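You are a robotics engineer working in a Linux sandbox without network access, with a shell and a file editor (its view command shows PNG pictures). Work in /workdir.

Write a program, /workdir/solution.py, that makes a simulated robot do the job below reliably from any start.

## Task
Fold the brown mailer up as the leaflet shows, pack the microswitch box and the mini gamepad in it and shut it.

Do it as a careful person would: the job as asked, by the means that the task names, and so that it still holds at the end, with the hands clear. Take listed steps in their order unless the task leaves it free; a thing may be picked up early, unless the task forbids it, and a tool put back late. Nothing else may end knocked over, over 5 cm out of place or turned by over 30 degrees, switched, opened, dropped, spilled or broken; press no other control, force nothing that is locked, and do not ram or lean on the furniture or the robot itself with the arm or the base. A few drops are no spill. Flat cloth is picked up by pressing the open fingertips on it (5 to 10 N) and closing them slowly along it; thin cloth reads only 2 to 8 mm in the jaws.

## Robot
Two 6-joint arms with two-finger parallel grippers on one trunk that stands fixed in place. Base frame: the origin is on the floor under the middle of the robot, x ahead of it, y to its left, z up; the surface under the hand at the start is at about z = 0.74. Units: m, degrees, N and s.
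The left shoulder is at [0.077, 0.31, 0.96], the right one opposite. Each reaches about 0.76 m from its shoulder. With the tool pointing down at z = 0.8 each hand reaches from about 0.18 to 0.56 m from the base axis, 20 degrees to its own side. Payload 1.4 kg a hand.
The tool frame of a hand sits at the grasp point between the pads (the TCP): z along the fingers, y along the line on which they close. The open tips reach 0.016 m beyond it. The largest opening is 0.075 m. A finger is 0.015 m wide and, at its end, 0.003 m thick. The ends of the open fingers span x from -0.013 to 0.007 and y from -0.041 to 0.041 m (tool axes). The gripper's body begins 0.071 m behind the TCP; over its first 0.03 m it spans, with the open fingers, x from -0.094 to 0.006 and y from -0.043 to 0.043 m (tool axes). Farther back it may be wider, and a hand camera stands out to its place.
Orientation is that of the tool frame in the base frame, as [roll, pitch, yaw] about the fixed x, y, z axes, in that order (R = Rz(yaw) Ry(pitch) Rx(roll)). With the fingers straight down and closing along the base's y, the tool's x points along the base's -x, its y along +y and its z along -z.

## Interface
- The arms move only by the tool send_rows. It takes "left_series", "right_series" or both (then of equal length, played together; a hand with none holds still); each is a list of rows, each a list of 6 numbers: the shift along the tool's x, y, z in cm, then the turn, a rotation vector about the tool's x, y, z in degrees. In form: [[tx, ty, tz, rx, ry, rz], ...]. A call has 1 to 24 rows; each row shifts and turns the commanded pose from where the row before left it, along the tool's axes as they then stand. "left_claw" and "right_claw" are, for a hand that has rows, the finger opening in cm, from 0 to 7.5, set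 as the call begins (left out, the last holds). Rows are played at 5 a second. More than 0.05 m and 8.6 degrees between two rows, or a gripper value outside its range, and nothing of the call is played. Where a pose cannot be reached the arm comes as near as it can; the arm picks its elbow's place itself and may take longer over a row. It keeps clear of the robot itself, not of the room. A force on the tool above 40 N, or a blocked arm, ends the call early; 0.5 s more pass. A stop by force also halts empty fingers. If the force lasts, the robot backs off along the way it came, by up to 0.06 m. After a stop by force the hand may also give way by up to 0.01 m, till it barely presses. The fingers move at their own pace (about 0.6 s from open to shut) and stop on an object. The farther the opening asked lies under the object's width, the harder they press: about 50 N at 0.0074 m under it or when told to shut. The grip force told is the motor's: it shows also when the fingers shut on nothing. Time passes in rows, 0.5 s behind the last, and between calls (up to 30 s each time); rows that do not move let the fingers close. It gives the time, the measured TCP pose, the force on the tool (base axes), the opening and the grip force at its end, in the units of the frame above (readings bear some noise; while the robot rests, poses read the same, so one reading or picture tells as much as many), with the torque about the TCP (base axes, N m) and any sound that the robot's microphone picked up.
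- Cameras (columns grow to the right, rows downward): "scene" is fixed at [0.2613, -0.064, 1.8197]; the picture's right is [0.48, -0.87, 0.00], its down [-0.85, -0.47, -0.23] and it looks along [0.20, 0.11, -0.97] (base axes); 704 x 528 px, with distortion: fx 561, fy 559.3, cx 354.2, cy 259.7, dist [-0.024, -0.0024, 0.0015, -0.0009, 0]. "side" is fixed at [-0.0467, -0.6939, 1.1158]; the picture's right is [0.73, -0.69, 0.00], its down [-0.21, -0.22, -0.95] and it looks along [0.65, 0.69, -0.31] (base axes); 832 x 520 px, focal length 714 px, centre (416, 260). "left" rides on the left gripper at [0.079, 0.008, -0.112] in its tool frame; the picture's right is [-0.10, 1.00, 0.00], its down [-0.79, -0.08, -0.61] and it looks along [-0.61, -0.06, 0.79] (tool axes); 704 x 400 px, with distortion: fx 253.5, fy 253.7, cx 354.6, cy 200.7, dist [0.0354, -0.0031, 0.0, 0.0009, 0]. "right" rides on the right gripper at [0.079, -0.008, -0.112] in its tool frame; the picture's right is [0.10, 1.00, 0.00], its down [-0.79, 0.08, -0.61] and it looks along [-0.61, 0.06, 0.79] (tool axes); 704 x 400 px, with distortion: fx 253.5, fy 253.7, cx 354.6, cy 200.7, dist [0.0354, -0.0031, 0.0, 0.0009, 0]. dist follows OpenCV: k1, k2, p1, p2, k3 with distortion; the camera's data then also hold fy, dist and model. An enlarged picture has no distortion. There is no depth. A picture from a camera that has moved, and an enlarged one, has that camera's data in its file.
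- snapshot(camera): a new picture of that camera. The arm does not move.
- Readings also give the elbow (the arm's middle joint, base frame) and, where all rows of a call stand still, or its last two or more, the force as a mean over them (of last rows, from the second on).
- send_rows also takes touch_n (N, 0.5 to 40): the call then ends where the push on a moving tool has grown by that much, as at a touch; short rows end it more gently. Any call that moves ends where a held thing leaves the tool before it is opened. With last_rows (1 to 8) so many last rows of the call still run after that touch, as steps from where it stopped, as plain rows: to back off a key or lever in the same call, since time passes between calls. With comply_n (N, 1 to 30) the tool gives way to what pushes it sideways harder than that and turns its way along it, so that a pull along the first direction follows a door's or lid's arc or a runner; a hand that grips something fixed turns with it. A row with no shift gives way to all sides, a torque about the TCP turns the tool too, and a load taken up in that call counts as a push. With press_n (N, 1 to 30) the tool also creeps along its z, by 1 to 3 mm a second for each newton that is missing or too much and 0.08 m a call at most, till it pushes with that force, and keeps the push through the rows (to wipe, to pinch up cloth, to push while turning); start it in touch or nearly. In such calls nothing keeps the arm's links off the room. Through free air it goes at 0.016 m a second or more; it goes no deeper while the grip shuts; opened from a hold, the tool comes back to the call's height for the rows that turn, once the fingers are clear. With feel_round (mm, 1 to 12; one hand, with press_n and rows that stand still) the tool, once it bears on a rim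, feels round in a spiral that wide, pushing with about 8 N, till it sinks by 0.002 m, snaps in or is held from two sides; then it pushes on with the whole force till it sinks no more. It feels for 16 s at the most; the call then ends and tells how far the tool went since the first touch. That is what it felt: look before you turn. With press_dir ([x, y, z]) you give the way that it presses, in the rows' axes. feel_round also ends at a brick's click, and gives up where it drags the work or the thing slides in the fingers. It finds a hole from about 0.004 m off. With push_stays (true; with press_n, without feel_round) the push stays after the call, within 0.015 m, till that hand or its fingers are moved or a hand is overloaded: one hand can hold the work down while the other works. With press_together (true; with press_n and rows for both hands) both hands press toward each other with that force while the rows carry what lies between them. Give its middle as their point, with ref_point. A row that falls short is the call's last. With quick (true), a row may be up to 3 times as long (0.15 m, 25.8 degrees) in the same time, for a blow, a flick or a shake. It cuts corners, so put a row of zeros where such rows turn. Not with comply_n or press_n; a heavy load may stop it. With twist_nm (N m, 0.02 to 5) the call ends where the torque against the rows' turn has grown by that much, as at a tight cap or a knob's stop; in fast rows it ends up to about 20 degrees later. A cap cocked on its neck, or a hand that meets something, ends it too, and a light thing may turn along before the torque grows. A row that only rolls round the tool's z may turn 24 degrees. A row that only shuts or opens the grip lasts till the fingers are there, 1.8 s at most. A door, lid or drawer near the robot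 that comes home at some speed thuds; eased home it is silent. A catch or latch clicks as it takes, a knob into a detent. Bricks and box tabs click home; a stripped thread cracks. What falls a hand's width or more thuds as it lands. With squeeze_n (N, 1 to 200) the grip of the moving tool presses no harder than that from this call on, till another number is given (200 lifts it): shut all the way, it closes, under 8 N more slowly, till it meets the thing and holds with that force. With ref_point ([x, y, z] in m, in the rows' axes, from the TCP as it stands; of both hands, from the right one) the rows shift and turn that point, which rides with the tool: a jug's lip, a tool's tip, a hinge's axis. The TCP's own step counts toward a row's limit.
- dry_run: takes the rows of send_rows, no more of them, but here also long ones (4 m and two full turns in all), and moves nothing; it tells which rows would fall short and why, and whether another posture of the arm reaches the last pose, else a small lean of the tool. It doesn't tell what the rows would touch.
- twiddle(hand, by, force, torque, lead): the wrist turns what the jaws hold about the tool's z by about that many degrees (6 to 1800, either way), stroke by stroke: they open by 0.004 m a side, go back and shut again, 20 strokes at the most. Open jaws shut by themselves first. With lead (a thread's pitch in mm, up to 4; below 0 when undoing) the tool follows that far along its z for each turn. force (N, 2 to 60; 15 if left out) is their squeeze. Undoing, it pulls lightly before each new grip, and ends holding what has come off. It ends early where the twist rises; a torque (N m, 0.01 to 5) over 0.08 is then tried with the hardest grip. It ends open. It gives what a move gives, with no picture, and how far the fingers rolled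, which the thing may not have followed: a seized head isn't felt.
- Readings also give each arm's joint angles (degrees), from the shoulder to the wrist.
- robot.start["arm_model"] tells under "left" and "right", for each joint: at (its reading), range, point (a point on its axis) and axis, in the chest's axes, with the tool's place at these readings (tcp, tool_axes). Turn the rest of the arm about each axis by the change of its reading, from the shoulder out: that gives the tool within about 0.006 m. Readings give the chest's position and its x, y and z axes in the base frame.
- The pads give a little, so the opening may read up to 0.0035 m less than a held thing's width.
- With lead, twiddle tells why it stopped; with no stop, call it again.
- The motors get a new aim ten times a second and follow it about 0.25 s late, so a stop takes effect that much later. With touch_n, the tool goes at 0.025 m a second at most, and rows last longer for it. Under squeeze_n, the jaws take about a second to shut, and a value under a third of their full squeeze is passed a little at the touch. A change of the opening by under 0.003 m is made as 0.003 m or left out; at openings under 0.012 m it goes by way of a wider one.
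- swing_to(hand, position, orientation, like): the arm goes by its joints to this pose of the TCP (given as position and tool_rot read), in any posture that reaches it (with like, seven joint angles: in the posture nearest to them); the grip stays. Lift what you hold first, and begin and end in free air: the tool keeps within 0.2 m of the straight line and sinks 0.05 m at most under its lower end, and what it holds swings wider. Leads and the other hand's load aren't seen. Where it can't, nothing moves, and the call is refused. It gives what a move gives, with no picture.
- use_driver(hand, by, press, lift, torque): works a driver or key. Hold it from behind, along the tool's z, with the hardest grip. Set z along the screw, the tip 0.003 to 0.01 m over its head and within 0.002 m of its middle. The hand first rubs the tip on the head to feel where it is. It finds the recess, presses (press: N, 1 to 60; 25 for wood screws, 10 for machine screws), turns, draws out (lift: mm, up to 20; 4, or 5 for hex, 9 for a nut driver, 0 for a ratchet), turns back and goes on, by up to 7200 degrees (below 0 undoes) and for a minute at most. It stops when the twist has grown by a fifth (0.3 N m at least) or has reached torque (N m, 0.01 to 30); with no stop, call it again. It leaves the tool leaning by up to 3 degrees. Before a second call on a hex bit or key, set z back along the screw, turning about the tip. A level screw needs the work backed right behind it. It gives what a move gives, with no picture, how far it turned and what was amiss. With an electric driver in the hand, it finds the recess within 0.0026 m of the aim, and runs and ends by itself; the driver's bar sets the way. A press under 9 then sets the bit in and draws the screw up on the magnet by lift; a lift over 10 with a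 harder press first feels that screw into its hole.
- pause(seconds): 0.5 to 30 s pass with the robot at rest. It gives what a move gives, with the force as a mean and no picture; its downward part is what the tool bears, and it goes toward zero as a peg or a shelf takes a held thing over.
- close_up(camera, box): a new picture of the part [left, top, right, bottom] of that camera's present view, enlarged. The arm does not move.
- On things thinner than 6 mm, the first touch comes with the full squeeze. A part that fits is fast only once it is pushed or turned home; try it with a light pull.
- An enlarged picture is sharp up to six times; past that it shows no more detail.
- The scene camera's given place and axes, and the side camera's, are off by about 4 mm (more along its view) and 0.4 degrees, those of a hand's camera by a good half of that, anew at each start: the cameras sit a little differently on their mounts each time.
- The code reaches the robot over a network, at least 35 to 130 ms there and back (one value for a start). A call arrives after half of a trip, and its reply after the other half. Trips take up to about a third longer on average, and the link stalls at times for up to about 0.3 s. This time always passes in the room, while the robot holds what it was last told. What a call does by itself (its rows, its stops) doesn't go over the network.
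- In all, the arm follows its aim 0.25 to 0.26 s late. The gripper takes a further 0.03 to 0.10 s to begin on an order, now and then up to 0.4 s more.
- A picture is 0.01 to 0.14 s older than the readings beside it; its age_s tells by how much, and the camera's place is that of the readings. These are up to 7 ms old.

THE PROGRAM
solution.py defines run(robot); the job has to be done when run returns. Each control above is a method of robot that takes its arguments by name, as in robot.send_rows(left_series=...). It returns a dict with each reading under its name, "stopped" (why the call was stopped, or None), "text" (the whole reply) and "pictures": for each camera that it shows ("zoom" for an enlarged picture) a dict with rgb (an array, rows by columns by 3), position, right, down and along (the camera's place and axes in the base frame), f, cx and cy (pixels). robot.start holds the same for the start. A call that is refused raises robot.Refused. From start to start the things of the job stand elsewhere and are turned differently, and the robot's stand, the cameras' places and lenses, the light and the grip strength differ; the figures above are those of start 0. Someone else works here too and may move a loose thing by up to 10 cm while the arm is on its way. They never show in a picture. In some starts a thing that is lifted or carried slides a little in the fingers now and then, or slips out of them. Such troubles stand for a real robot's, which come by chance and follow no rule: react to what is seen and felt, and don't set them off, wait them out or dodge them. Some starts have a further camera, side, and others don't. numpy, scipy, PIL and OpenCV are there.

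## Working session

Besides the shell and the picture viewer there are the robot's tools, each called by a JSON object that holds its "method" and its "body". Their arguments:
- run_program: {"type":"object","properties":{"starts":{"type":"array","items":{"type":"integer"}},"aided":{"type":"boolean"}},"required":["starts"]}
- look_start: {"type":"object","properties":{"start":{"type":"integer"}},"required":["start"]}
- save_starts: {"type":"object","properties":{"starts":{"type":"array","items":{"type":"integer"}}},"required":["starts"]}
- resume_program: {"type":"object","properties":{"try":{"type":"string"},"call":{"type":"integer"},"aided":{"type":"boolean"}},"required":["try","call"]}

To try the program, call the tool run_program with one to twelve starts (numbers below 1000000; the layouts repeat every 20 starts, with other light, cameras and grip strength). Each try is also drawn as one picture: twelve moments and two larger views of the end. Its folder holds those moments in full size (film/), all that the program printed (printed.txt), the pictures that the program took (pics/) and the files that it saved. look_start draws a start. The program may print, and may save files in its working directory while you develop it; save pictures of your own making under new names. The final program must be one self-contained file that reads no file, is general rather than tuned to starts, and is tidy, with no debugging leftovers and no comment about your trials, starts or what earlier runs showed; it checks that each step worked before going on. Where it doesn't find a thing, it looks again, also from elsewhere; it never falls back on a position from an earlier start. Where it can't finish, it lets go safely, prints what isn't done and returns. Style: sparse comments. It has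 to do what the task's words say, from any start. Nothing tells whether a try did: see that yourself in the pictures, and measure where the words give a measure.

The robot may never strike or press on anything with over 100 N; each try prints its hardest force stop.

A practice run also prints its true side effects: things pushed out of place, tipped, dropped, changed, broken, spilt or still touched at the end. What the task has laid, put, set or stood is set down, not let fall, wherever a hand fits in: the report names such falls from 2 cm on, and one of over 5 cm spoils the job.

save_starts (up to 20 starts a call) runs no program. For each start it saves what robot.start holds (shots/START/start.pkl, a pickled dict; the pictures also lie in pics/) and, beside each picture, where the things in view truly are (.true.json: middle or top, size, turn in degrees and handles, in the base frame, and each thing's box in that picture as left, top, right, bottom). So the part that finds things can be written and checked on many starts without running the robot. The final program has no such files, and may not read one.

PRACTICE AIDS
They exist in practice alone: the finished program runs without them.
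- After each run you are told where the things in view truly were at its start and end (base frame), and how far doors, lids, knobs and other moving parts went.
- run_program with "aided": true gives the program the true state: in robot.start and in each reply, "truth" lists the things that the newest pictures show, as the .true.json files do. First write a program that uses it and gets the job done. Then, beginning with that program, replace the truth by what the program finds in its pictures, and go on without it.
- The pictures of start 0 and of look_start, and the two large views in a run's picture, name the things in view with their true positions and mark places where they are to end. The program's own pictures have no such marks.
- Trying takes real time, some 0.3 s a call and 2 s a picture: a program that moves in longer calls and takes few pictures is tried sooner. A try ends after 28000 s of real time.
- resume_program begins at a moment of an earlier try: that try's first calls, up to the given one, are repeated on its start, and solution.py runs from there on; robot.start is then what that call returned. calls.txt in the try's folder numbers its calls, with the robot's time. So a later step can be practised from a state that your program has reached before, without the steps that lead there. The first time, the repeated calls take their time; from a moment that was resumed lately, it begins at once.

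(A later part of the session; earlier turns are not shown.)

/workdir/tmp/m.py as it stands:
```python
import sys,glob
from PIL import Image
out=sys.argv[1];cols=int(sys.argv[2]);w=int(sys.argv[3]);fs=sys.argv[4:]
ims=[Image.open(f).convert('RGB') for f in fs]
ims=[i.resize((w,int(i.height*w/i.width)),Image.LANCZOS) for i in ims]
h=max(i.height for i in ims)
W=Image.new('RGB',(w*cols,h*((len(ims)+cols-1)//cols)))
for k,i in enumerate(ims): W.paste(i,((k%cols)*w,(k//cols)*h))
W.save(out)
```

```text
truly, at the start (base frame, m): brown mailer middle [0.362, 0.068, 0.741], turned -77.0 degrees; microswitch box middle [0.41, -0.213, 0.748], turned -164.0 degrees; brown mailer inside top [0.366, 0.069, 0.743], turned -77.0 degrees; mini gamepad middle [0.527, 0.427, 0.748], turned 86.0 degrees; brown mailer right front ear middle [0.308, -0.054, 0.741], turned to -0.0 degrees (shut 90.0, open 0.0); brown mailer front wall middle [0.283, 0.051, 0.741], turned to 0.0 degrees (shut 90.0, open 0.0); brown mailer right outer wall middle [0.388, -0.047, 0.741], turned to -0.0 degrees (shut 90.0, open 0.0); brown mailer right wall top middle [0.395, -0.079, 0.741], turned to -0.0 degrees (shut 90.0, open 0.0); brown mailer right inner wall middle [0.402, -0.11, 0.741], turned to -0.0 degrees (shut 90.0, open 0.0); brown mailer right back ear middle [0.463, -0.019, 0.741], turned to 0.0 degrees (shut 90.0, open 0.0); brown mailer left front ear middle [0.261, 0.156, 0.741], turned to -0.0 degrees (shut 90.0, open 0.0); brown mailer back wall middle [0.441, 0.086, 0.741], turned to -0.0 degrees (shut 90.0, open 0.0); brown mailer left outer wall middle [0.336, 0.183, 0.741], turned to -0.0 degrees (shut 90.0, open 0.0); brown mailer right lid wing middle [0.54, 0.007, 0.741],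 turned to 0.0 degrees (shut 90.0, open 0.0); brown mailer left wall top middle [0.329, 0.215, 0.741], turned to -0.0 degrees (shut 90.0, open 0.0); brown mailer left back ear middle [0.416, 0.19, 0.741], turned to 0.0 degrees (shut 90.0, open 0.0)
truly, at the end (base frame, m): brown mailer middle [0.401, -0.003, 0.741], turned -85.0 degrees; microswitch box middle [0.4, -0.008, 0.751], turned -86.0 degrees; brown mailer inside top [0.405, -0.002, 0.743], turned -85.0 degrees; mini gamepad middle [0.398, 0.003, 0.768], turned -85.0 degrees; brown mailer left wall top middle [0.393, 0.082, 0.801], turned to 89.3 degrees (shut 90.0, open 0.0); brown mailer right wall top middle [0.409, -0.088, 0.801], turned to 89.0 degrees (shut 90.0, open 0.0); brown mailer right front ear middle [0.38, -0.09, 0.77], turned to 89.4 degrees (shut 90.0, open 0.0); brown mailer left front ear middle [0.364, 0.079, 0.77], turned to 89.4 degrees (shut 90.0, open 0.0); brown mailer left outer wall middle [0.393, 0.085, 0.771], turned to 89.5 degrees (shut 90.0, open 0.0); brown mailer right outer wall middle [0.41, -0.091, 0.771], turned to 89.5 degrees (shut 90.0, open 0.0); brown mailer left inner wall middle [0.394, 0.078, 0.772], turned to 90.0 degrees (shut 90.0, open 0.0); brown mailer right inner wall middle [0.409, -0.084, 0.772], turned to 90.3 degrees (shut 90.0, open 0.0); brown mailer left lid wing middle [0.395, 0.073, 0.777], turned to 92.9 degrees (shut 90.0, open 0.0); brown mailer right lid wing middle [0.41, -0.078, 0.777], turned to 93.9 degrees (shut 90.0, open 0.0); brown mailer left back ear middle [0.422, 0.085, 0.769], turned to 89.5 degrees (shut 90.0, open 0.0); brown mailer right back ear middle [0.438, -0.085, 0.769], turned to 89.5 degrees (shut 90.0, open 0.0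)
truly, parts that move: brown mailer right front ear turns from 90 (shut) to 0 (open) degrees: -0 at the start, -0 to 170.2 on the way, 89.4 at the end; brown mailer front wall turns from 90 (shut) to 0 (open) degrees: 0 at the start, -2.9 to 92.4 on the way, 89.2 at the end; brown mailer right outer wall turns from 90 (shut) to 0 (open) degrees: -0 at the start, -0.5 to 90.4 on the way, 89.5 at the end; brown mailer right wall top turns from 90 (shut) to 0 (open) degrees: -0 at the start, -0 to 99.1 on the way, 89 at the end; brown mailer right inner wall turns from 90 (shut) to 0 (open) degrees: -0 at the start, -0 to 109.4 on the way, 90.3 at the end; brown mailer right back ear turns from 90 (shut) to 0 (open) degrees: 0 at the start, -4.8 to 172 on the way, 89.5 at the end; brown mailer left front ear turns from 90 (shut) to 0 (open) degrees: -0 at the start, -0 to 170 on the way, 89.4 at the end; brown mailer back wall turns from 90 (shut) to 0 (open) degrees: -0 at the start, -0 to 139.3 on the way, 91.2 at the end
The mailer is folded, packed and shut.

start 206: the program ran to its end; ended at 809 s after 536 calls; force stops 0; side effects: none; picture: runs/103_start206/film.png
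truly, at the start (base frame, m): brown mailer middle [0.374, 0.067, 0.741], turned -66.0 degrees; microswitch box middle [0.353, -0.224, 0.748], turned -14.0 degrees; brown mailer inside top [0.377, 0.068, 0.743], turned -66.0 degrees; mini gamepad middle [0.468, 0.37, 0.748], turned -42.0 degrees; brown mailer left outer wall middle [0.325, 0.174, 0.741], turned to -0.0 degrees (shut 90.0, open 0.0); brown mailer left wall top middle [0.311, 0.204, 0.741], turned to -0.0 degrees (shut 90.0, open 0.0); brown mailer left back ear middle [0.402, 0.197, 0.741], turned to 0.0 degrees (shut 90.0, open 0.0); brown mailer left inner wall middle [0.298, 0.233, 0.741], turned to -0.0 degrees (shut 90.0, open 0.0); brown mailer right front ear middle [0.346, -0.064, 0.741], turned to -0.0 degrees (shut 90.0, open 0.0); brown mailer front wall middle [0.3, 0.033, 0.741], turned to 0.0 degrees (shut 90.0, open 0.0); brown mailer left front ear middle [0.257, 0.131, 0.741], turned to -0.0 degrees (shut 90.0, open 0.0); brown mailer back wall middle [0.448, 0.1, 0.741], turned to -0.0 degrees (shut 90.0, open 0.0); brown mailer left lid wing middle [0.479, 0.223, 0.741], turned to 0.0 degrees (shut 90.0, open 0.0); brown mailer right outer wall middle [0.423, -0.041, 0.741], turned to -0.0 degrees (shut 90.0, open 0.0); brown mailer right wall top middle [0.436, -0.071, 0.741], turned to -0.0 degrees (shut 90.0, open 0.0); brown mailer right inner wall middle [0.449, -0.1, 0.741], turned to -0.0 degrees (shut 90.0, open 0.0)
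truly, at the end (base frame, m): brown mailer middle [0.397, -0.002, 0.741], turned -86.0 degrees; microswitch box middle [0.399, -0.005, 0.751], turned 93.0 degrees; brown mailer inside top [0.401, -0.002, 0.743], turned -86.0 degrees; mini gamepad middle [0.396, -0.002, 0.768], turned -87.0 degrees; brown mailer left wall top middle [0.391, 0.083, 0.8], turned to 90.8 degrees (shut 90.0, open 0.0); brown mailer right wall top middle [0.404, -0.087, 0.801], turned to 89.3 degrees (shut 90.0, open 0.0); brown mailer right front ear middle [0.374, -0.089, 0.77], turned to 89.4 degrees (shut 90.0, open 0.0); brown mailer left front ear middle [0.361, 0.08, 0.77], turned to 89.4 degrees (shut 90.0, open 0.0); brown mailer left outer wall middle [0.39, 0.086, 0.771], turned to 89.5 degrees (shut 90.0, open 0.0); brown mailer right outer wall middle [0.404, -0.091, 0.771], turned to 89.5 degrees (shut 90.0, open 0.0); brown mailer left inner wall middle [0.391, 0.079, 0.772], turned to 88.5 degrees (shut 90.0, open 0.0); brown mailer left lid wing middle [0.393, 0.073, 0.777], turned to 93.8 degrees (shut 90.0, open 0.0); brown mailer right inner wall middle [0.403, -0.083, 0.772], turned to 90.0 degrees (shut 90.0, open 0.0); brown mailer right lid wing middle [0.404, -0.078, 0.777], turned to 91.9 degrees (shut 90.0, open 0.0); brown mailer left back ear middle [0.419, 0.085, 0.769], turned to 89.5 degrees (shut 90.0, open 0.0); brown mailer right back ear middle [0.432, -0.085, 0.769], turned to 89.5 degrees (shut 90.0, open 0.0)
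truly, parts that move: brown mailer left outer wall turns from 90 (shut) to 0 (open) degrees: -0 at the start, -0.6 to 90.5 on the way, 89.5 at the end; brown mailer left wall top turns from 90 (shut) to 0 (open) degrees: -0 at the start, -0 to 99.4 on the way, 90.8 at the end; brown mailer left back ear turns from 90 (shut) to 0 (open) degrees: 0 at the start, 0 to 172 on the way, 89.5 at the end; brown mailer left inner wall turns from 90 (shut) to 0 (open) degrees: -0 at the start, -0 to 109.9 on the way, 88.5 at the end; brown mailer right front ear turns from 90 (shut) to 0 (open) degrees: -0 at the start, -0 to 168.7 on the way, 89.4 at the end; brown mailer front wall turns from 90 (shut) to 0 (open) degrees: 0 at the start, -1.5 to 92.5 on the way, 89.2 at the end; brown mailer left front ear turns from 90 (shut) to 0 (open) degrees: -0 at the start, -0 to 168.3 on the way, 89.4 at the end; brown mailer back wall turns from 90 (shut) to 0 (open) degrees: -0 at the start, -0 to 139.1 on the way, 91.2 at the end
The mailer is folded, packed and shut.

start 207: the program ran to its end; ended at 773 s after 523 calls; force stops 0; side effects: none; picture: runs/103_start207/film.png
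truly, at the start (base frame, m): brown mailer middle [0.412, -0.028, 0.741], turned -83.0 degrees; microswitch box middle [0.514, -0.332, 0.748], turned -22.0 degrees; brown mailer inside top [0.416, -0.027, 0.743], turned -83.0 degrees; mini gamepad middle [0.439, 0.347, 0.748], turned -146.0 degrees; brown mailer left front ear middle [0.32, 0.069, 0.741], turned to -0.0 degrees (shut 90.0, open 0.0); brown mailer left wall top middle [0.393, 0.122, 0.741], turned to -0.0 degrees (shut 90.0, open 0.0); brown mailer left outer wall middle [0.397, 0.089, 0.741], turned to -0.0 degrees (shut 90.0, open 0.0); brown mailer left inner wall middle [0.389, 0.154, 0.741], turned to -0.0 degrees (shut 90.0, open 0.0); brown mailer front wall middle [0.332, -0.038, 0.741], turned to 0.0 degrees (shut 90.0, open 0.0); brown mailer left back ear middle [0.477, 0.089, 0.741], turned to 0.0 degrees (shut 90.0, open 0.0); brown mailer back wall middle [0.493, -0.017, 0.741], turned to -0.0 degrees (shut 90.0, open 0.0); brown mailer left lid wing middle [0.559, 0.091, 0.741], turned to 0.0 degrees (shut 90.0, open 0.0); brown mailer right front ear middle [0.347, -0.145, 0.741], turned to -0.0 degrees (shut 90.0, open 0.0); brown mailer right outer wall middle [0.428, -0.145, 0.741], turned to -0.0 degrees (shut 90.0, open 0.0); brown mailer lid middle [0.572, -0.007, 0.741], turned to -0.0 degrees (shut 90.0, open 0.0); brown mailer right back ear middle [0.505, -0.124, 0.741], turned to 0.0 degrees (shut 90.0, open 0.0)
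truly, at the end (base frame, m): brown mailer middle [0.4, 0.001, 0.741], turned -88.0 degrees; microswitch box middle [0.404, -0.002, 0.751], turned 94.0 degrees; brown mailer inside top [0.404, 0.001, 0.743], turned -88.0 degrees; brown mailer left wall top middle [0.396, 0.086, 0.801], turned to 90.1 degrees (shut 90.0, open 0.0); brown mailer right wall top middle [0.403, -0.084, 0.801], turned to 89.8 degrees (shut 90.0, open 0.0); brown mailer left front ear middle [0.367, 0.085, 0.77], turned to 89.4 degrees (shut 90.0, open 0.0); brown mailer left outer wall middle [0.396, 0.09, 0.771], turned to 89.5 degrees (shut 90.0, open 0.0); brown mailer right front ear middle [0.374, -0.085, 0.77], turned to 89.4 degrees (shut 90.0, open 0.0); brown mailer right outer wall middle [0.403, -0.087, 0.771], turned to 89.5 degrees (shut 90.0, open 0.0); brown mailer left inner wall middle [0.396, 0.082, 0.772], turned to 89.2 degrees (shut 90.0, open 0.0); brown mailer left lid wing middle [0.398, 0.077, 0.777], turned to 93.5 degrees (shut 90.0, open 0.0); brown mailer right inner wall middle [0.403, -0.08, 0.772], turned to 89.5 degrees (shut 90.0, open 0.0); brown mailer right lid wing middle [0.404, -0.075, 0.777], turned to 92.9 degrees (shut 90.0, open 0.0); brown mailer left back ear middle [0.425, 0.087, 0.769], turned to 89.5 degrees (shut 90.0, open 0.0); brown mailer right back ear middle [0.432, -0.083, 0.769], turned to 89.5 degrees (shut 90.0, open 0.0); brown mailer lid middle [0.4, 0.001, 0.798], turned to 91.5 degrees (shut 90.0, open 0.0)
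truly, parts that move: brown mailer left front ear turns from 90 (shut) to 0 (open) degrees: -0 at the start, -0 to 167.8 on the way, 89.4 at the end; brown mailer left wall top turns from 90 (shut) to 0 (open) degrees: -0 at the start, -0 to 99.3 on the way, 90.1 at the end; brown mailer left outer wall turns from 90 (shut) to 0 (open) degrees: -0 at the start, -0.4 to 90.5 on the way, 89.5 at the end; brown mailer left inner wall turns from 90 (shut) to 0 (open) degrees: -0 at the start, -0 to 111.3 on the way, 89.2 at the end; brown mailer front wall turns from 90 (shut) to 0 (open) degrees: 0 at the start, -1.4 to 91.4 on the way, 89.2 at the end; brown mailer left back ear turns from 90 (shut) to 0 (open) degrees: 0 at the start, -0.5 to 172 on the way, 89.5 at the end; brown mailer back wall turns from 90 (shut) to 0 (open) degrees: -0 at the start, -0 to 139 on the way, 91.1 at the end; brown mailer left lid wing turns from 90 (shut) to 0 (open) degrees: 0 at the start, -0.1 to 170.4 on the way, 93.5 at the end
The mailer is folded, packed and shut.

start 208: the program ran to its end; ended at 811 s after 567 calls; force stops 0; side effects: none; picture: runs/103_start208/film.png
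truly, at the start (base frame, m): brown mailer middle [0.342, 0.053, 0.741], turned -73.0 degrees; microswitch box middle [0.442, -0.288, 0.748], turned 59.0 degrees; brown mailer inside top [0.346, 0.054, 0.743], turned -73.0 degrees; mini gamepad middle [0.441, 0.358, 0.748], turned -87.0 degrees; brown mailer right front ear middle [0.298, -0.073, 0.741], turned to -0.0 degrees (shut 90.0, open 0.0); brown mailer right outer wall middle [0.377, -0.06, 0.741], turned to -0.0 degrees (shut 90.0, open 0.0); brown mailer right wall top middle [0.386, -0.091, 0.741], turned to -0.0 degrees (shut 90.0, open 0.0); brown mailer right inner wall middle [0.396, -0.122, 0.741], turned to -0.0 degrees (shut 90.0, open 0.0); brown mailer front wall middle [0.265, 0.03, 0.741], turned to 0.0 degrees (shut 90.0, open 0.0); brown mailer right back ear middle [0.45, -0.026, 0.741], turned to 0.0 degrees (shut 90.0, open 0.0); brown mailer back wall middle [0.42, 0.077, 0.741], turned to -0.0 degrees (shut 90.0, open 0.0); brown mailer right lid wing middle [0.525, 0.006, 0.741], turned to 0.0 degrees (shut 90.0, open 0.0); brown mailer left front ear middle [0.235, 0.133, 0.741], turned to -0.0 degrees (shut 90.0, open 0.0); brown mailer left outer wall middle [0.308, 0.166, 0.741], turned to -0.0 degrees (shut 90.0, open 0.0); brown mailer lid middle [0.496, 0.1, 0.741], turned to -0.0 degrees (shut 90.0, open 0.0); brown mailer left back ear middle [0.387, 0.179, 0.741], turned to 0.0 degrees (shut 90.0, open 0.0)
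truly, at the end (base frame, m): brown mailer middle [0.405, -0.001, 0.741], turned -86.0 degrees; microswitch box middle [0.406, -0.008, 0.751], turned 97.0 degrees; brown mailer inside top [0.409, -0.001, 0.743], turned -86.0 degrees; mini gamepad middle [0.406, -0.002, 0.768], turned 96.0 degrees; brown mailer left wall top middle [0.399, 0.084, 0.8], turned to 90.6 degrees (shut 90.0, open 0.0); brown mailer right wall top middle [0.411, -0.086, 0.801], turned to 90.0 degrees (shut 90.0, open 0.0); brown mailer right front ear middle [0.382, -0.089, 0.77], turned to 89.4 degrees (shut 90.0, open 0.0); brown mailer left front ear middle [0.37, 0.081, 0.77], turned to 89.4 degrees (shut 90.0, open 0.0); brown mailer left outer wall middle [0.399, 0.087, 0.771], turned to 89.5 degrees (shut 90.0, open 0.0); brown mailer right outer wall middle [0.412, -0.09, 0.771], turned to 89.5 degrees (shut 90.0, open 0.0); brown mailer left inner wall middle [0.399, 0.08, 0.772], turned to 88.7 degrees (shut 90.0, open 0.0); brown mailer left lid wing middle [0.401, 0.074, 0.777], turned to 94.1 degrees (shut 90.0, open 0.0); brown mailer right inner wall middle [0.411, -0.083, 0.772], turned to 89.3 degrees (shut 90.0, open 0.0); brown mailer right lid wing middle [0.412, -0.077, 0.777], turned to 92.4 degrees (shut 90.0, open 0.0); brown mailer left back ear middle [0.427, 0.085, 0.769], turned to 89.5 degrees (shut 90.0, open 0.0); brown mailer right back ear middle [0.44, -0.084, 0.769], turned to 89.5 degrees (shut 90.0, open 0.0)
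truly, parts that move: brown mailer right front ear turns from 90 (shut) to 0 (open) degrees: -0 at the start, -0 to 168.2 on the way, 89.4 at the end; brown mailer right outer wall turns from 90 (shut) to 0 (open) degrees: -0 at the start, -0.2 to 90.5 on the way, 89.5 at the end; brown mailer right wall top turns from 90 (shut) to 0 (open) degrees: -0 at the start, -0 to 99.1 on the way, 90 at the end; brown mailer right inner wall turns from 90 (shut) to 0 (open) degrees: -0 at the start, -0 to 110.7 on the way, 89.3 at the end; brown mailer front wall turns from 90 (shut) to 0 (open) degrees: 0 at the start, -0.8 to 91.4 on the way, 89.2 at the end; brown mailer right back ear turns from 90 (shut) to 0 (open) degrees: 0 at the start, -5.4 to 172 on the way, 89.5 at the end; brown mailer back wall turns from 90 (shut) to 0 (open) degrees: -0 at the start, -0 to 139.3 on the way, 91.2 at the end; brown mailer right lid wing turns from 90 (shut) to 0 (open) degrees: 0 at the start, 0 to 169.3 on the way, 92.4 at the end
The mailer is folded, packed and shut.

start 209: the program ran to its end; ended at 802 s after 555 calls; force stops 0; side effects: none; picture: runs/103_start209/film.png
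truly, at the start (base frame, m): brown mailer middle [0.337, -0.025, 0.741], turned -66.0 degrees; microswitch box middle [0.362, -0.394, 0.748], turned -87.0 degrees; brown mailer inside top [0.341, -0.024, 0.743], turned -66.0 degrees; mini gamepad middle [0.375, 0.24, 0.748], turned 143.0 degrees; brown mailer right front ear middle [0.307, -0.156, 0.741], turned to -0.0 degrees (shut 90.0, open 0.0); brown mailer right wall top middle [0.398, -0.163, 0.741], turned to -0.0 degrees (shut 90.0, open 0.0); brown mailer right inner wall middle [0.411, -0.193, 0.741], turned to -0.0 degrees (shut 90.0, open 0.0); brown mailer right outer wall middle [0.385, -0.133, 0.741], turned to -0.0 degrees (shut 90.0, open 0.0); brown mailer right back ear middle [0.453, -0.092, 0.741], turned to 0.0 degrees (shut 90.0, open 0.0); brown mailer front wall middle [0.263, -0.058, 0.741], turned to 0.0 degrees (shut 90.0, open 0.0); brown mailer left outer wall middle [0.29, 0.083, 0.741], turned to -0.0 degrees (shut 90.0, open 0.0); brown mailer left wall top middle [0.276, 0.113, 0.741], turned to -0.0 degrees (shut 90.0, open 0.0); brown mailer left front ear middle [0.221, 0.041, 0.741], turned to -0.0 degrees (shut 90.0, open 0.0); brown mailer left inner wall middle [0.264, 0.142, 0.741], turned to -0.0 degrees (shut 90.0, open 0.0); brown mailer left back ear middle [0.367, 0.105, 0.741], turned to 0.0 degrees (shut 90.0, open 0.0); brown mailer back wall middle [0.411, 0.007, 0.741], turned to -0.0 degrees (shut 90.0, open 0.0)
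truly, at the end (base frame, m): brown mailer middle [0.398, -0.004, 0.741], turned -84.0 degrees; microswitch box middle [0.397, -0.01, 0.751], turned 99.0 degrees; brown mailer inside top [0.402, -0.003, 0.743], turned -84.0 degrees; mini gamepad middle [0.396, -0.008, 0.768], turned 100.0 degrees; yellow t-shirt middle [0.549, 0.417, 0.772], its own corners (two of the hem, then the upper outer ends) [[0.545, 0.496, 0.741], [0.553, 0.424, 0.741], [0.451, 0.368, 0.741], [0.626, 0.472, 0.741]], the middle of its top edge [0.527, 0.333, 0.745], 20% lying open; brown mailer left wall top middle [0.389, 0.081, 0.8], turned to 90.7 degrees (shut 90.0, open 0.0); brown mailer right wall top middle [0.407, -0.088, 0.801], turned to 89.7 degrees (shut 90.0, open 0.0); brown mailer right front ear middle [0.378, -0.091, 0.77], turned to 89.4 degrees (shut 90.0, open 0.0); brown mailer left outer wall middle [0.388, 0.084, 0.771], turned to 89.5 degrees (shut 90.0, open 0.0); brown mailer left front ear middle [0.36, 0.078, 0.77], turned to 89.4 degrees (shut 90.0, open 0.0); brown mailer right outer wall middle [0.408, -0.092, 0.771], turned to 89.5 degrees (shut 90.0, open 0.0); brown mailer left inner wall middle [0.389, 0.077, 0.772], turned to 88.6 degrees (shut 90.0, open 0.0); brown mailer right inner wall middle [0.407, -0.084, 0.772], turned to 89.6 degrees (shut 90.0, open 0.0); brown mailer left lid wing middle [0.391, 0.072, 0.777], turned to 93.7 degrees (shut 90.0, open 0.0); brown mailer right lid wing middle [0.408, -0.079, 0.777], turned to 92.5 degrees (shut 90.0, open 0.0); brown mailer left back ear middle [0.417, 0.084, 0.769], turned to 89.5 degrees (shut 90.0, open 0.0)
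truly, parts that move: brown mailer right front ear turns from 90 (shut) to 0 (open) degrees: -0 at the start, -0 to 169.6 on the way, 89.4 at the end; brown mailer right wall top turns from 90 (shut) to 0 (open) degrees: -0 at the start, -0 to 99.2 on the way, 89.7 at the end; brown mailer right inner wall turns from 90 (shut) to 0 (open) degrees: -0 at the start, -0 to 110.2 on the way, 89.6 at the end; brown mailer right outer wall turns from 90 (shut) to 0 (open) degrees: -0 at the start, -0 to 90.5 on the way, 89.5 at the end; brown mailer right back ear turns from 90 (shut) to 0 (open) degrees: 0 at the start, -4.5 to 171.3 on the way, 89.5 at the end; brown mailer front wall turns from 90 (shut) to 0 (open) degrees: 0 at the start, -1.5 to 92.4 on the way, 89.2 at the end; brown mailer left outer wall turns from 90 (shut) to 0 (open) degrees: -0 at the start, -0 to 90.5 on the way, 89.5 at the end; brown mailer left wall top turns from 90 (shut) to 0 (open) degrees: -0 at the start, -0 to 99.4 on the way, 90.7 at the end
The mailer is folded, packed and shut.

start 210: the program ran to its end; ended at 629 s after 451 calls; force stops 0; side effects: none; picture: runs/103_start210/film.png
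truly, at the start (base frame, m): brown mailer middle [0.365, 0.142, 0.741], turned -127.0 degrees; microswitch box middle [0.419, -0.221, 0.748], turned 107.0 degrees; brown mailer inside top [0.369, 0.139, 0.743], turned -127.0 degrees; mini gamepad middle [0.394, 0.476, 0.748], turned 165.0 degrees; brown mailer right inner wall middle [0.256, -0.005, 0.741], turned to -0.0 degrees (shut 90.0, open 0.0); brown mailer right wall top middle [0.275, 0.021, 0.741], turned to -0.0 degrees (shut 90.0, open 0.0); brown mailer right outer wall middle [0.294, 0.047, 0.741], turned to -0.0 degrees (shut 90.0, open 0.0); brown mailer right back ear middle [0.364, 0.008, 0.741], turned to 0.0 degrees (shut 90.0, open 0.0); brown mailer right front ear middle [0.237, 0.103, 0.741], turned to -0.0 degrees (shut 90.0, open 0.0); brown mailer right lid wing middle [0.435, -0.034, 0.741], turned to 0.0 degrees (shut 90.0, open 0.0); brown mailer back wall middle [0.43, 0.093, 0.741], turned to -0.0 degrees (shut 90.0, open 0.0); brown mailer front wall middle [0.301, 0.19, 0.741], turned to 0.0 degrees (shut 90.0, open 0.0); brown mailer lid middle [0.494, 0.045, 0.741], turned to -0.0 degrees (shut 90.0, open 0.0); brown mailer tuck flap middle [0.554, 0.0, 0.741], turned to -0.0 degrees (shut 90.0, open 0.0); brown mailer left back ear middle [0.493, 0.18, 0.741], turned to 0.0 degrees (shut 90.0, open 0.0); brown mailer left outer wall middle [0.436, 0.236, 0.741], turned to -0.0 degrees (shut 90.0, open 0.0)
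truly, at the end (base frame, m): brown mailer middle [0.439, 0.002, 0.741], turned -73.0 degrees; microswitch box middle [0.417, -0.332, 0.748], turned 107.0 degrees; brown mailer inside top [0.442, 0.003, 0.743], turned -73.0 degrees; mini gamepad middle [0.394, 0.476, 0.748], turned 165.0 degrees; brown mailer left lid wing middle [0.479, 0.117, 0.849], turned to -0.1 degrees (shut 90.0, open 0.0); brown mailer left inner wall middle [0.386, 0.177, 0.742], turned to -0.0 degrees (shut 90.0, open 0.0); brown mailer left wall top middle [0.395, 0.146, 0.742], turned to 0.0 degrees (shut 90.0, open 0.0); brown mailer right front ear middle [0.415, -0.095, 0.777], turned to 86.6 degrees (shut 90.0, open 0.0); brown mailer left outer wall middle [0.404, 0.115, 0.742], turned to 0.1 degrees (shut 90.0, open 0.0); brown mailer left back ear middle [0.447, 0.094, 0.773], turned to 88.8 degrees (shut 90.0, open 0.0); brown mailer right inner wall middle [0.491, -0.173, 0.742], turned to -0.0 degrees (shut 90.0, open 0.0); brown mailer right wall top middle [0.482, -0.142, 0.742], turned to 0.1 degrees (shut 90.0, open 0.0); brown mailer left front ear middle [0.366, 0.07, 0.777], turned to 88.0 degrees (shut 90.0, open 0.0); brown mailer right outer wall middle [0.473, -0.111, 0.742], turned to 0.5 degrees (shut 90.0, open 0.0); brown mailer right lid wing middle [0.535, -0.072, 0.849], turned to 0.1 degrees (shut 90.0, open 0.0); brown mailer right back ear middle [0.496, -0.07, 0.773], turned to 87.1 degrees (shut 90.0, open 0.0)
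truly, parts that move: brown mailer right inner wall turns from 90 (shut) to 0 (open) degrees: -0 at the start, -0 to -0 on the way, -0 at the end; brown mailer right wall top turns from 90 (shut) to 0 (open) degrees: -0 at the start, -0 to 0.3 on the way, 0.1 at the end; brown mailer right outer wall turns from 90 (shut) to 0 (open) degrees: -0 at the start, -0.1 to 0.9 on the way, 0.5 at the end; brown mailer right back ear turns from 90 (shut) to 0 (open) degrees: 0 at the start, -4.7 to 170.5 on the way, 87.1 at the end; brown mailer right front ear turns from 90 (shut) to 0 (open) degrees: -0 at the start, -0 to 170 on the way, 86.6 at the end; brown mailer right lid wing turns from 90 (shut) to 0 (open) degrees: 0 at the start, 0 to 0.1 on the way, 0.1 at the end; brown mailer back wall turns from 90 (shut) to 0 (open) degrees: -0 at the start, -0 to 137.9 on the way, 79.9 at the end; brown mailer front wall turns from 90 (shut) to 0 (open) degrees: 0 at the start, -0.8 to 91.6 on the way, 53.1 at the end
Stopped, as the right hand cannot reach its place. Not done: rolling the side walls, packing, folding the wings, shutting the lid.

start 211: the program ran to its end; ended at 835 s after 564 calls; force stops 0; side effects: none; picture: runs/103_start211/film.png
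truly, at the start (base frame, m): brown mailer middle [0.324, 0.062, 0.741], turned -123.0 degrees; microswitch box middle [0.38, -0.229, 0.748], turned -105.0 degrees; brown mailer inside top [0.327, 0.06, 0.743], turned -123.0 degrees; mini gamepad middle [0.423, 0.423, 0.748], turned 11.0 degrees; brown mailer right wall top middle [0.242, -0.065, 0.741], turned to -0.0 degrees (shut 90.0, open 0.0); brown mailer right outer wall middle [0.26, -0.037, 0.741], turned to -0.0 degrees (shut 90.0, open 0.0); brown mailer right inner wall middle [0.225, -0.091, 0.741], turned to -0.0 degrees (shut 90.0, open 0.0); brown mailer right back ear middle [0.333, -0.071, 0.741], turned to 0.0 degrees (shut 90.0, open 0.0); brown mailer right front ear middle [0.199, 0.015, 0.741], turned to -0.0 degrees (shut 90.0, open 0.0); brown mailer right lid wing middle [0.406, -0.107, 0.741], turned to 0.0 degrees (shut 90.0, open 0.0); brown mailer back wall middle [0.392, 0.019, 0.741], turned to -0.0 degrees (shut 90.0, open 0.0); brown mailer front wall middle [0.256, 0.106, 0.741], turned to 0.0 degrees (shut 90.0, open 0.0); brown mailer lid middle [0.459, -0.024, 0.741], turned to -0.0 degrees (shut 90.0, open 0.0); brown mailer tuck flap middle [0.522, -0.065, 0.741], turned to -0.0 degrees (shut 90.0, open 0.0); brown mailer left back ear middle [0.449, 0.11, 0.741], turned to 0.0 degrees (shut 90.0, open 0.0); brown mailer left outer wall middle [0.387, 0.162, 0.741], turned to -0.0 degrees (shut 90.0, open 0.0)
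truly, at the end (base frame, m): brown mailer middle [0.384, -0.003, 0.741], turned -85.0 degrees; microswitch box middle [0.382, -0.007, 0.751], turned -84.0 degrees; brown mailer inside top [0.388, -0.003, 0.743], turned -85.0 degrees; mini gamepad middle [0.382, 0.004, 0.768], turned -85.0 degrees; brown mailer left wall top middle [0.376, 0.082, 0.801], turned to 89.8 degrees (shut 90.0, open 0.0); brown mailer right wall top middle [0.392, -0.088, 0.801], turned to 89.3 degrees (shut 90.0, open 0.0); brown mailer right front ear middle [0.363, -0.09, 0.77], turned to 89.4 degrees (shut 90.0, open 0.0); brown mailer left outer wall middle [0.376, 0.085, 0.771], turned to 89.5 degrees (shut 90.0, open 0.0); brown mailer left front ear middle [0.347, 0.079, 0.77], turned to 89.4 degrees (shut 90.0, open 0.0); brown mailer right outer wall middle [0.393, -0.091, 0.771], turned to 89.5 degrees (shut 90.0, open 0.0); brown mailer left inner wall middle [0.377, 0.078, 0.772], turned to 89.5 degrees (shut 90.0, open 0.0); brown mailer right inner wall middle [0.392, -0.084, 0.772], turned to 90.0 degrees (shut 90.0, open 0.0); brown mailer left lid wing middle [0.379, 0.073, 0.777], turned to 92.7 degrees (shut 90.0, open 0.0); brown mailer right lid wing middle [0.393, -0.079, 0.777], turned to 92.5 degrees (shut 90.0, open 0.0); brown mailer left back ear middle [0.405, 0.084, 0.769], turned to 89.5 degrees (shut 90.0, open 0.0); brown mailer right back ear middle [0.42, -0.085, 0.769], turned to 89.5 degrees (shut 90.0, open 0.0)
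truly, parts that move: brown mailer right wall top turns from 90 (shut) to 0 (open) degrees: -0 at the start, -0 to 98.8 on the way, 89.3 at the end; brown mailer right outer wall turns from 90 (shut) to 0 (open) degrees: -0 at the start, -0 to 90.5 on the way, 89.5 at the end; brown mailer right inner wall turns from 90 (shut) to 0 (open) degrees: -0 at the start, -0 to 107.1 on the way, 90 at the end; brown mailer right back ear turns from 90 (shut) to 0 (open) degrees: 0 at the start, -4.3 to 171.4 on the way, 89.5 at the end; brown mailer right front ear turns from 90 (shut) to 0 (open) degrees: -0 at the start, -0 to 168.7 on the way, 89.4 at the end; brown mailer right lid wing turns from 90 (shut) to 0 (open) degrees: 0 at the start, 0 to 168.6 on the way, 92.5 at the end; brown mailer back wall turns from 90 (shut) to 0 (open) degrees: -0 at the start, -0 to 138.2 on the way, 91.2 at the end; brown mailer front wall turns from 90 (shut) to 0 (open) degrees: 0 at the start, -4.5 to 92.8 on the way, 89.2 at the end
The mailer is folded, packed and shut.
```

```bash
cd /workdir; ls runs/103_start210 runs/103_start210/film; cut -c1-150 runs/103_start210/calls.txt | sed -n '150,300p' | awk '{printf "%s; ", $0} END{print ""}' | cut -c1-6000
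```

```text
runs/103_start210:
calls.txt
film
film.png
pics
printed.txt
solution.py

runs/103_start210/film:
00_0s.png
01_21s.png
02_40s.png
03_64s.png
04_100s.png
05_129s.png
06_191s.png
07_245s.png
08_346s.png
09_442s.png
10_575s.png
11_629s.png
150 173.0 s send_rows; 151 177.6 s send_rows; 152 181.2 s send_rows; 153 182.7 s send_rows; 154 191.3 s pause; 155 196.2 s send_rows; 156 201.6 s send_rows; 157 202.8 s send_rows; 158 204.2 s send_rows; 159 204.3 s close_up; 160 204.4 s snapshot; 161 204.4 s snapshot; 162 208.1 s send_rows; 163 209.2 s send_rows; 164 210.4 s send_rows; 165 215.4 s send_rows; 166 217.3 s send_rows; 167 217.4 s close_up; 168 217.5 s snapshot; 169 217.5 s snapshot; 170 221.6 s send_rows; 171 224.3 s send_rows; 172 224.4 s close_up; 173 224.4 s snapshot; 174 224.5 s snapshot; 175 229.9 s send_rows; 176 232.2 s send_rows; 177 234.0 s send_rows; 178 235.7 s send_rows; 179 237.3 s send_rows; 180 240.1 s send_rows; 181 241.6 s send_rows; 182 245.0 s send_rows; 183 245.1 s close_up; 184 245.1 s snapshot; 185 245.2 s snapshot; 186 248.2 s send_rows; 187 250.1 s send_rows; 188 251.6 s send_rows; 189 253.0 s send_rows; 190 254.3 s send_rows; 191 256.1 s send_rows; 192 257.7 s send_rows; 193 258.8 s send_rows; 194 258.9 s close_up; 195 259.0 s snapshot; 196 259.0 s snapshot; 197 262.4 s send_rows; 198 263.5 s send_rows; 199 266.3 s send_rows; 200 268.1 s send_rows; 201 269.6 s send_rows; 202 272.0 s send_rows; 203 273.2 s send_rows; 204 273.2 s close_up; 205 273.3 s snapshot; 206 273.4 s snapshot; 207 278.6 s send_rows; 208 281.1 s send_rows; 209 282.7 s send_rows; 210 284.4 s send_rows; 211 285.8 s send_rows; 212 288.6 s send_rows; 213 290.2 s send_rows; 214 293.6 s send_rows; 215 293.7 s close_up; 216 293.8 s snapshot; 217 293.8 s snapshot; 218 296.7 s send_rows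; 219 298.7 s send_rows; 220 300.1 s send_rows; 221 301.4 s send_rows; 222 303.2 s send_rows; 223 305.0 s send_rows; 224 306.4 s send_rows; 225 307.5 s send_rows; 226 307.6 s close_up; 227 307.6 s snapshot; 228 307.7 s snapshot; 229 312.0 s send_rows; 230 313.2 s send_rows; 231 314.3 s send_rows; 232 316.7 s send_rows; 233 327.2 s pause; 234 328.8 s send_rows; 235 328.9 s close_up; 236 328.9 s snapshot; 237 329.2 s snapshot; 238 330.9 s send_rows; 239 332.7 s send_rows; 240 334.9 s send_rows; 241 336.6 s send_rows; 242 337.4 s send_rows; 243 338.1 s send_rows; 244 339.3 s send_rows; 245 343.0 s send_rows; 246 344.4 s send_rows; 247 345.6 s send_rows; 248 345.6 s close_up; 249 345.7 s snapshot; 250 345.8 s snapshot; 251 348.0 s send_rows; 252 350.1 s send_rows; 253 353.1 s send_rows; 254 354.3 s send_rows; 255 356.2 s send_rows; 256 357.6 s send_rows; 257 358.8 s send_rows; 258 359.9 s send_rows; 259 361.5 s send_rows; 260 372.1 s pause; 261 373.2 s send_rows; 262 373.3 s close_up; 263 373.3 s snapshot; 264 373.4 s snapshot; 265 375.4 s send_rows; 266 377.2 s send_rows; 267 379.4 s send_rows; 268 381.2 s send_rows; 269 382.0 s send_rows; 270 382.7 s send_rows; 271 383.9 s send_rows; 272 388.1 s send_rows; 273 389.4 s send_rows; 274 390.6 s send_rows; 275 390.6 s close_up; 276 390.7 s snapshot; 277 390.8 s snapshot; 278 393.2 s send_rows; 279 395.3 s send_rows; 280 397.9 s send_rows; 281 399.9 s send_rows; 282 401.9 s send_rows; 283 403.2 s send_rows; 284 404.4 s send_rows; 285 405.5 s send_rows; 286 407.4 s send_rows; 287 417.9 s pause; 288 419.5 s send_rows; 289 419.6 s close_up; 290 419.6 s snapshot; 291 419.7 s snapshot; 292 422.0 s send_rows; 293 423.8 s send_rows; 294 426.1 s send_rows; 295 427.7 s send_rows; 296 428.4 s send_rows; 297 429.2 s send_rows; 298 430.4 s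 send_rows; 299 434.5 s send_rows; 300 435.9 s send_rows; 
```

View /workdir/runs/103_start210/film.png

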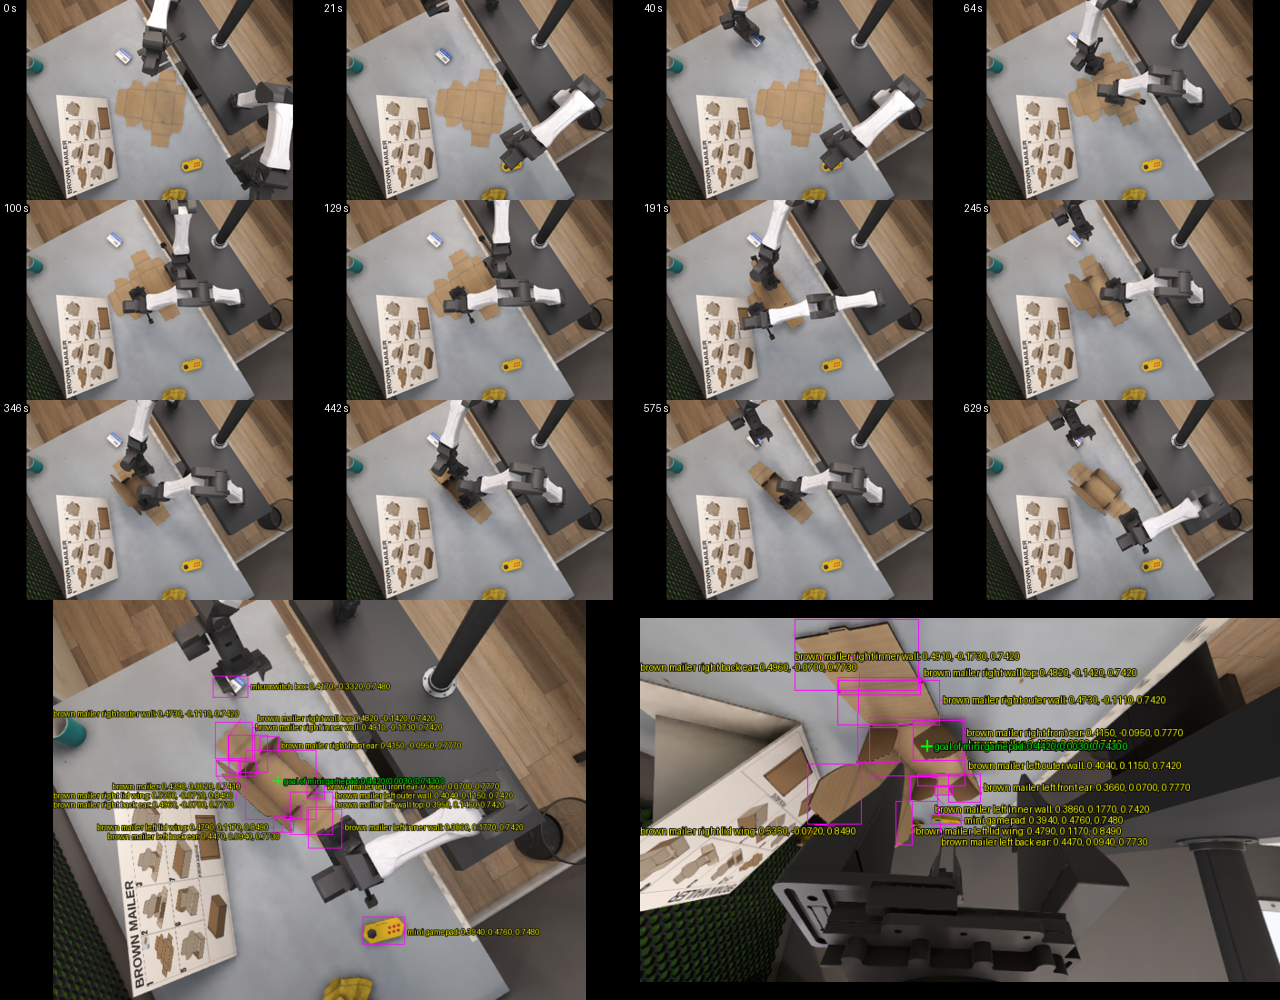

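```bash
cd /workdir; ls runs/103_start210/pics | grep png | awk -F_ '$1>225' | tr '\n' ' '; cut -c1-150 runs/103_start210/calls.txt | sed -n '300,460p' | awk '{printf "%s %s %s; ", $1,$2,substr($4,1,5)} END{print ""}'; P=runs/103_start210/pics; python3 tmp/m.py tmp/a.png 3 560 $P/248_zoom.png $P/249_left.png $P/250_right.png $P/275_zoom.png $P/276_left.png $P/277_right.png $P/302_zoom.png $P/303_left.png $P/304_right.png
```

```text
234_zoom.png 235_left.png 236_right.png 246_zoom.png 247_left.png 248_right.png 258_zoom.png 259_left.png 260_right.png 268_zoom.png 269_left.png 270_right.png 282_zoom.png 283_left.png 284_right.png 297_zoom.png 298_left.png 299_right.png 310_zoom.png 311_left.png 312_right.png 326_zoom.png 327_left.png 328_right.png 339_zoom.png 340_left.png 341_right.png 354_zoom.png 355_left.png 356_right.png 368_zoom.png 369_left.png 370_right.png 387_zoom.png 388_left.png 389_right.png 399_zoom.png 400_left.png 401_right.png 408_zoom.png 409_left.png 410_right.png 422_zoom.png 423_left.png 424_right.png 434_zoom.png 435_left.png 436_right.png 443_zoom.png 444_left.png 445_right.png 451_zoom.png 452_left.png 453_right.png 459_zoom.png 460_left.png 461_right.png 467_zoom.png 468_left.png 469_right.png 476_zoom.png 477_left.png 478_right.png 484_zoom.png 485_left.png 486_right.png 300 435.9 send_; 301 437.1 send_; 302 437.1 close; 303 437.2 snaps; 304 437.3 snaps; 305 439.7 send_; 306 441.9 send_; 307 444.4 send_; 308 445.6 send_; 309 447.6 send_; 310 448.9 send_; 311 450.1 send_; 312 451.2 send_; 313 452.8 send_; 314 463.4 pause; 315 464.9 send_; 316 465.0 close; 317 465.1 snaps; 318 465.1 snaps; 319 467.4 send_; 320 469.2 send_; 321 471.3 send_; 322 472.9 send_; 323 473.6 send_; 324 474.4 send_; 325 475.6 send_; 326 479.8 send_; 327 481.1 send_; 328 482.5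 send_; 329 482.5 close; 330 482.7 snaps; 331 482.8 snaps; 332 485.3 send_; 333 487.4 send_; 334 490.0 send_; 335 491.6 send_; 336 493.5 send_; 337 494.3 swing; 338 495.1 swing; 339 497.4 send_; 340 498.6 send_; 341 498.6 dry_r; 342 498.7 dry_r; 343 500.1 send_; 344 500.3 dry_r; 345 501.6 send_; 346 505.0 send_; 347 505.1 close; 348 505.1 snaps; 349 505.2 snaps; 350 509.1 send_; 351 511.0 send_; 352 512.0 send_; 353 513.4 send_; 354 514.7 send_; 355 516.5 send_; 356 517.9 send_; 357 519.0 send_; 358 519.1 close; 359 519.1 snaps; 360 519.2 snaps; 361 523.5 send_; 362 524.7 send_; 363 525.8 send_; 364 527.4 send_; 365 538.0 pause; 366 539.5 send_; 367 539.6 close; 368 539.6 snaps; 369 539.7 snaps; 370 541.8 send_; 371 543.5 send_; 372 545.7 send_; 373 547.2 send_; 374 548.0 send_; 375 548.8 send_; 376 549.9 send_; 377 554.1 send_; 378 555.4 send_; 379 556.6 send_; 380 556.6 close; 381 556.7 snaps; 382 556.8 snaps; 383 558.6 send_; 384 559.6 send_; 385 562.0 send_; 386 562.9 send_; 387 563.7 swing; 388 564.5 swing; 389 567.2 send_; 390 568.4 send_; 391 569.3 send_; 392 569.3 close; 393 569.4 snaps; 394 569.5 snaps; 395 571.2 swing; 396 572.0 swing; 397 574.7 send_; 398 575.9 send_; 399 576.6 send_; 400 576.7 close; 401 576.8 snaps; 402 576.8 snaps; 403 578.8 swing; 404 579.6 swing; 405 582.3 send_; 406 583.3 send_; 407 584.0 send_; 408 584.1 close; 409 584.2 snaps; 410 584.2 snaps; 411 586.1 swing; 412 586.9 swing; 413 589.6 send_; 414 590.8 send_; 415 591.6 send_; 416 591.6 close; 417 591.7 snaps; 418 591.8 snaps; 419 593.4 swing; 420 594.1 swing; 421 597.0 send_; 422 597.9 send_; 423 598.7 send_; 424 598.7 close; 425 598.8 snaps; 426 598.9 snaps; 427 600.8 swing; 428 601.6 swing; 429 604.3 send_; 430 605.3 send_; 431 606.1 send_; 432 606.1 close; 433 606.2 snaps; 434 606.2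 snaps; 435 608.2 swing; 436 608.9 swing; 437 611.7 send_; 438 612.6 send_; 439 613.4 send_; 440 613.5 close; 441 613.5 snaps; 442 613.6 snaps; 443 615.4 swing; 444 616.1 swing; 445 618.9 send_; 446 619.8 send_; 447 620.6 send_; 448 622.4 send_; 449 623.5 send_; 450 625.9 send_; 451 629.2 send_; Traceback (most recent call last):
  File "/workdir/tmp/m.py", line 4, in <module>
    ims=[Image.open(f).convert('RGB') for f in fs]
         ~~~~~~~~~~^^^
    fp = builtins.open(filename, "rb")
FileNotFoundError: [Errno 2] No such file or directory: 'runs/103_start210/pics/248_zoom.png'
```

View /workdir/tmp/a.png

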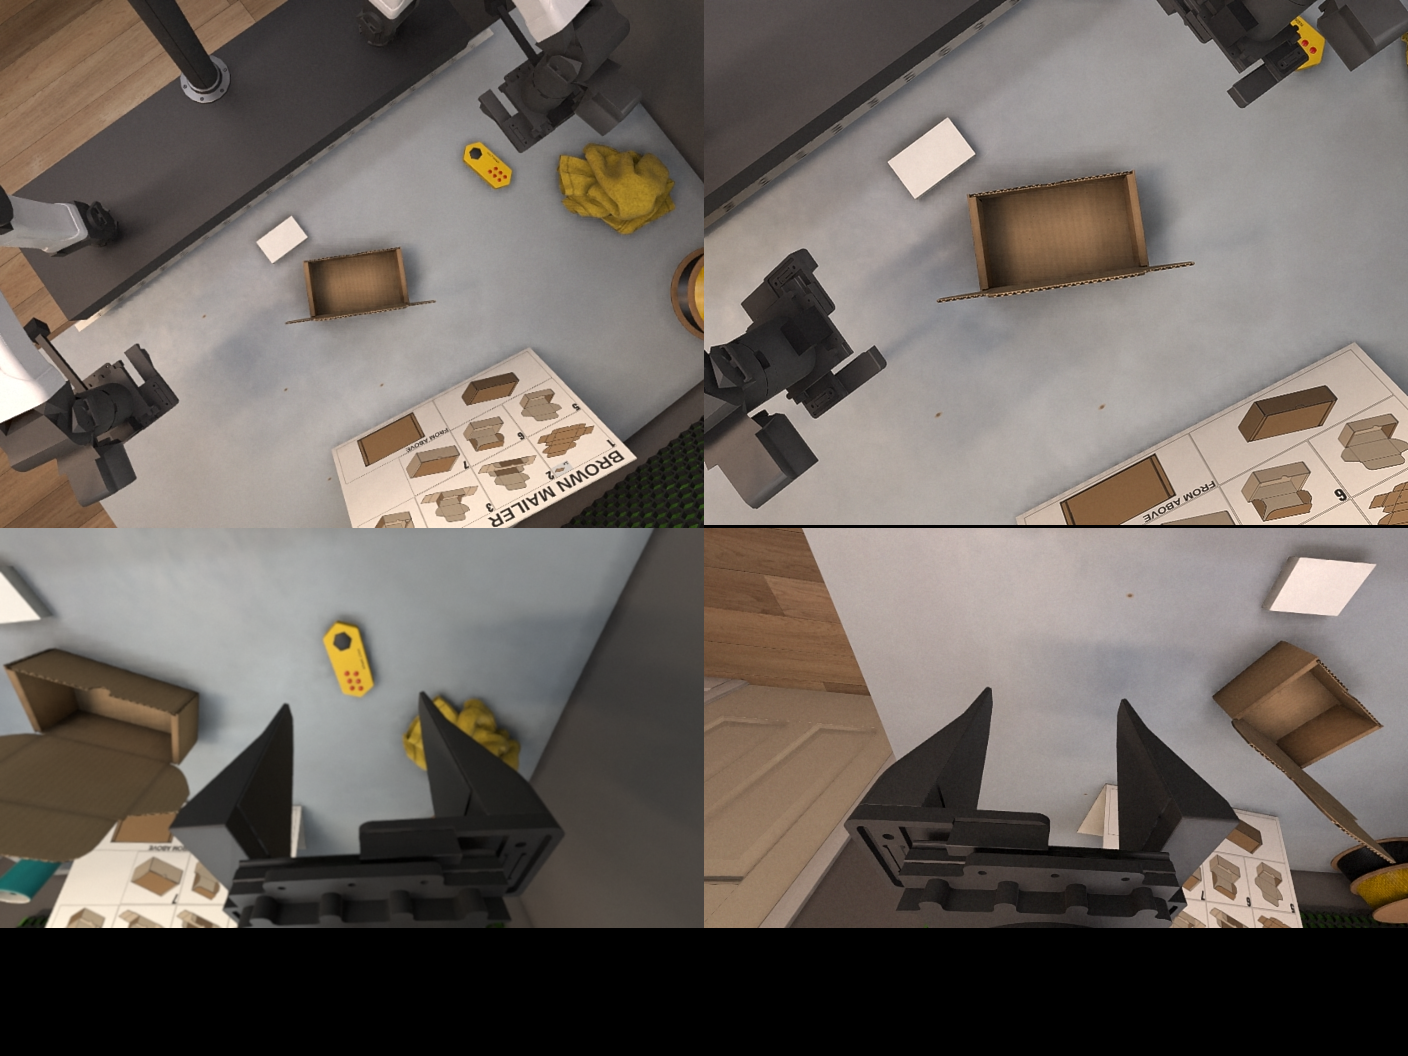

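```bash
cd /workdir; P=runs/103_start210/pics; python3 tmp/m.py tmp/a.png 3 560 $P/282_zoom.png $P/283_left.png $P/284_right.png $P/310_zoom.png $P/311_left.png $P/312_right.png $P/422_zoom.png $P/423_left.png $P/424_right.png; for d in runs/103*; do echo $d $(grep -c pause $d/calls.txt) $(grep -c swing_to $d/calls.txt); done; cat runs/103_start210/pics/282_zoom.json
```

```text
runs/103_start200 5 0
runs/103_start201 5 0
runs/103_start202 5 0
runs/103_start203 5 0
runs/103_start204 5 0
runs/103_start205 5 0
runs/103_start206 5 0
runs/103_start207 5 0
runs/103_start208 5 0
runs/103_start209 5 2
runs/103_start210 6 18
runs/103_start211 5 0
{"position": [0.4491, 0.2573, 1.8612], "right": [-0.8697, 0.4935, 0.0], "down": [0.4873, 0.8587, -0.1586], "along": [-0.0783, -0.1379, -0.9873], "f": 1021.6, "cx": 490.1, "cy": 305.9, "age_s": 0.051}
```

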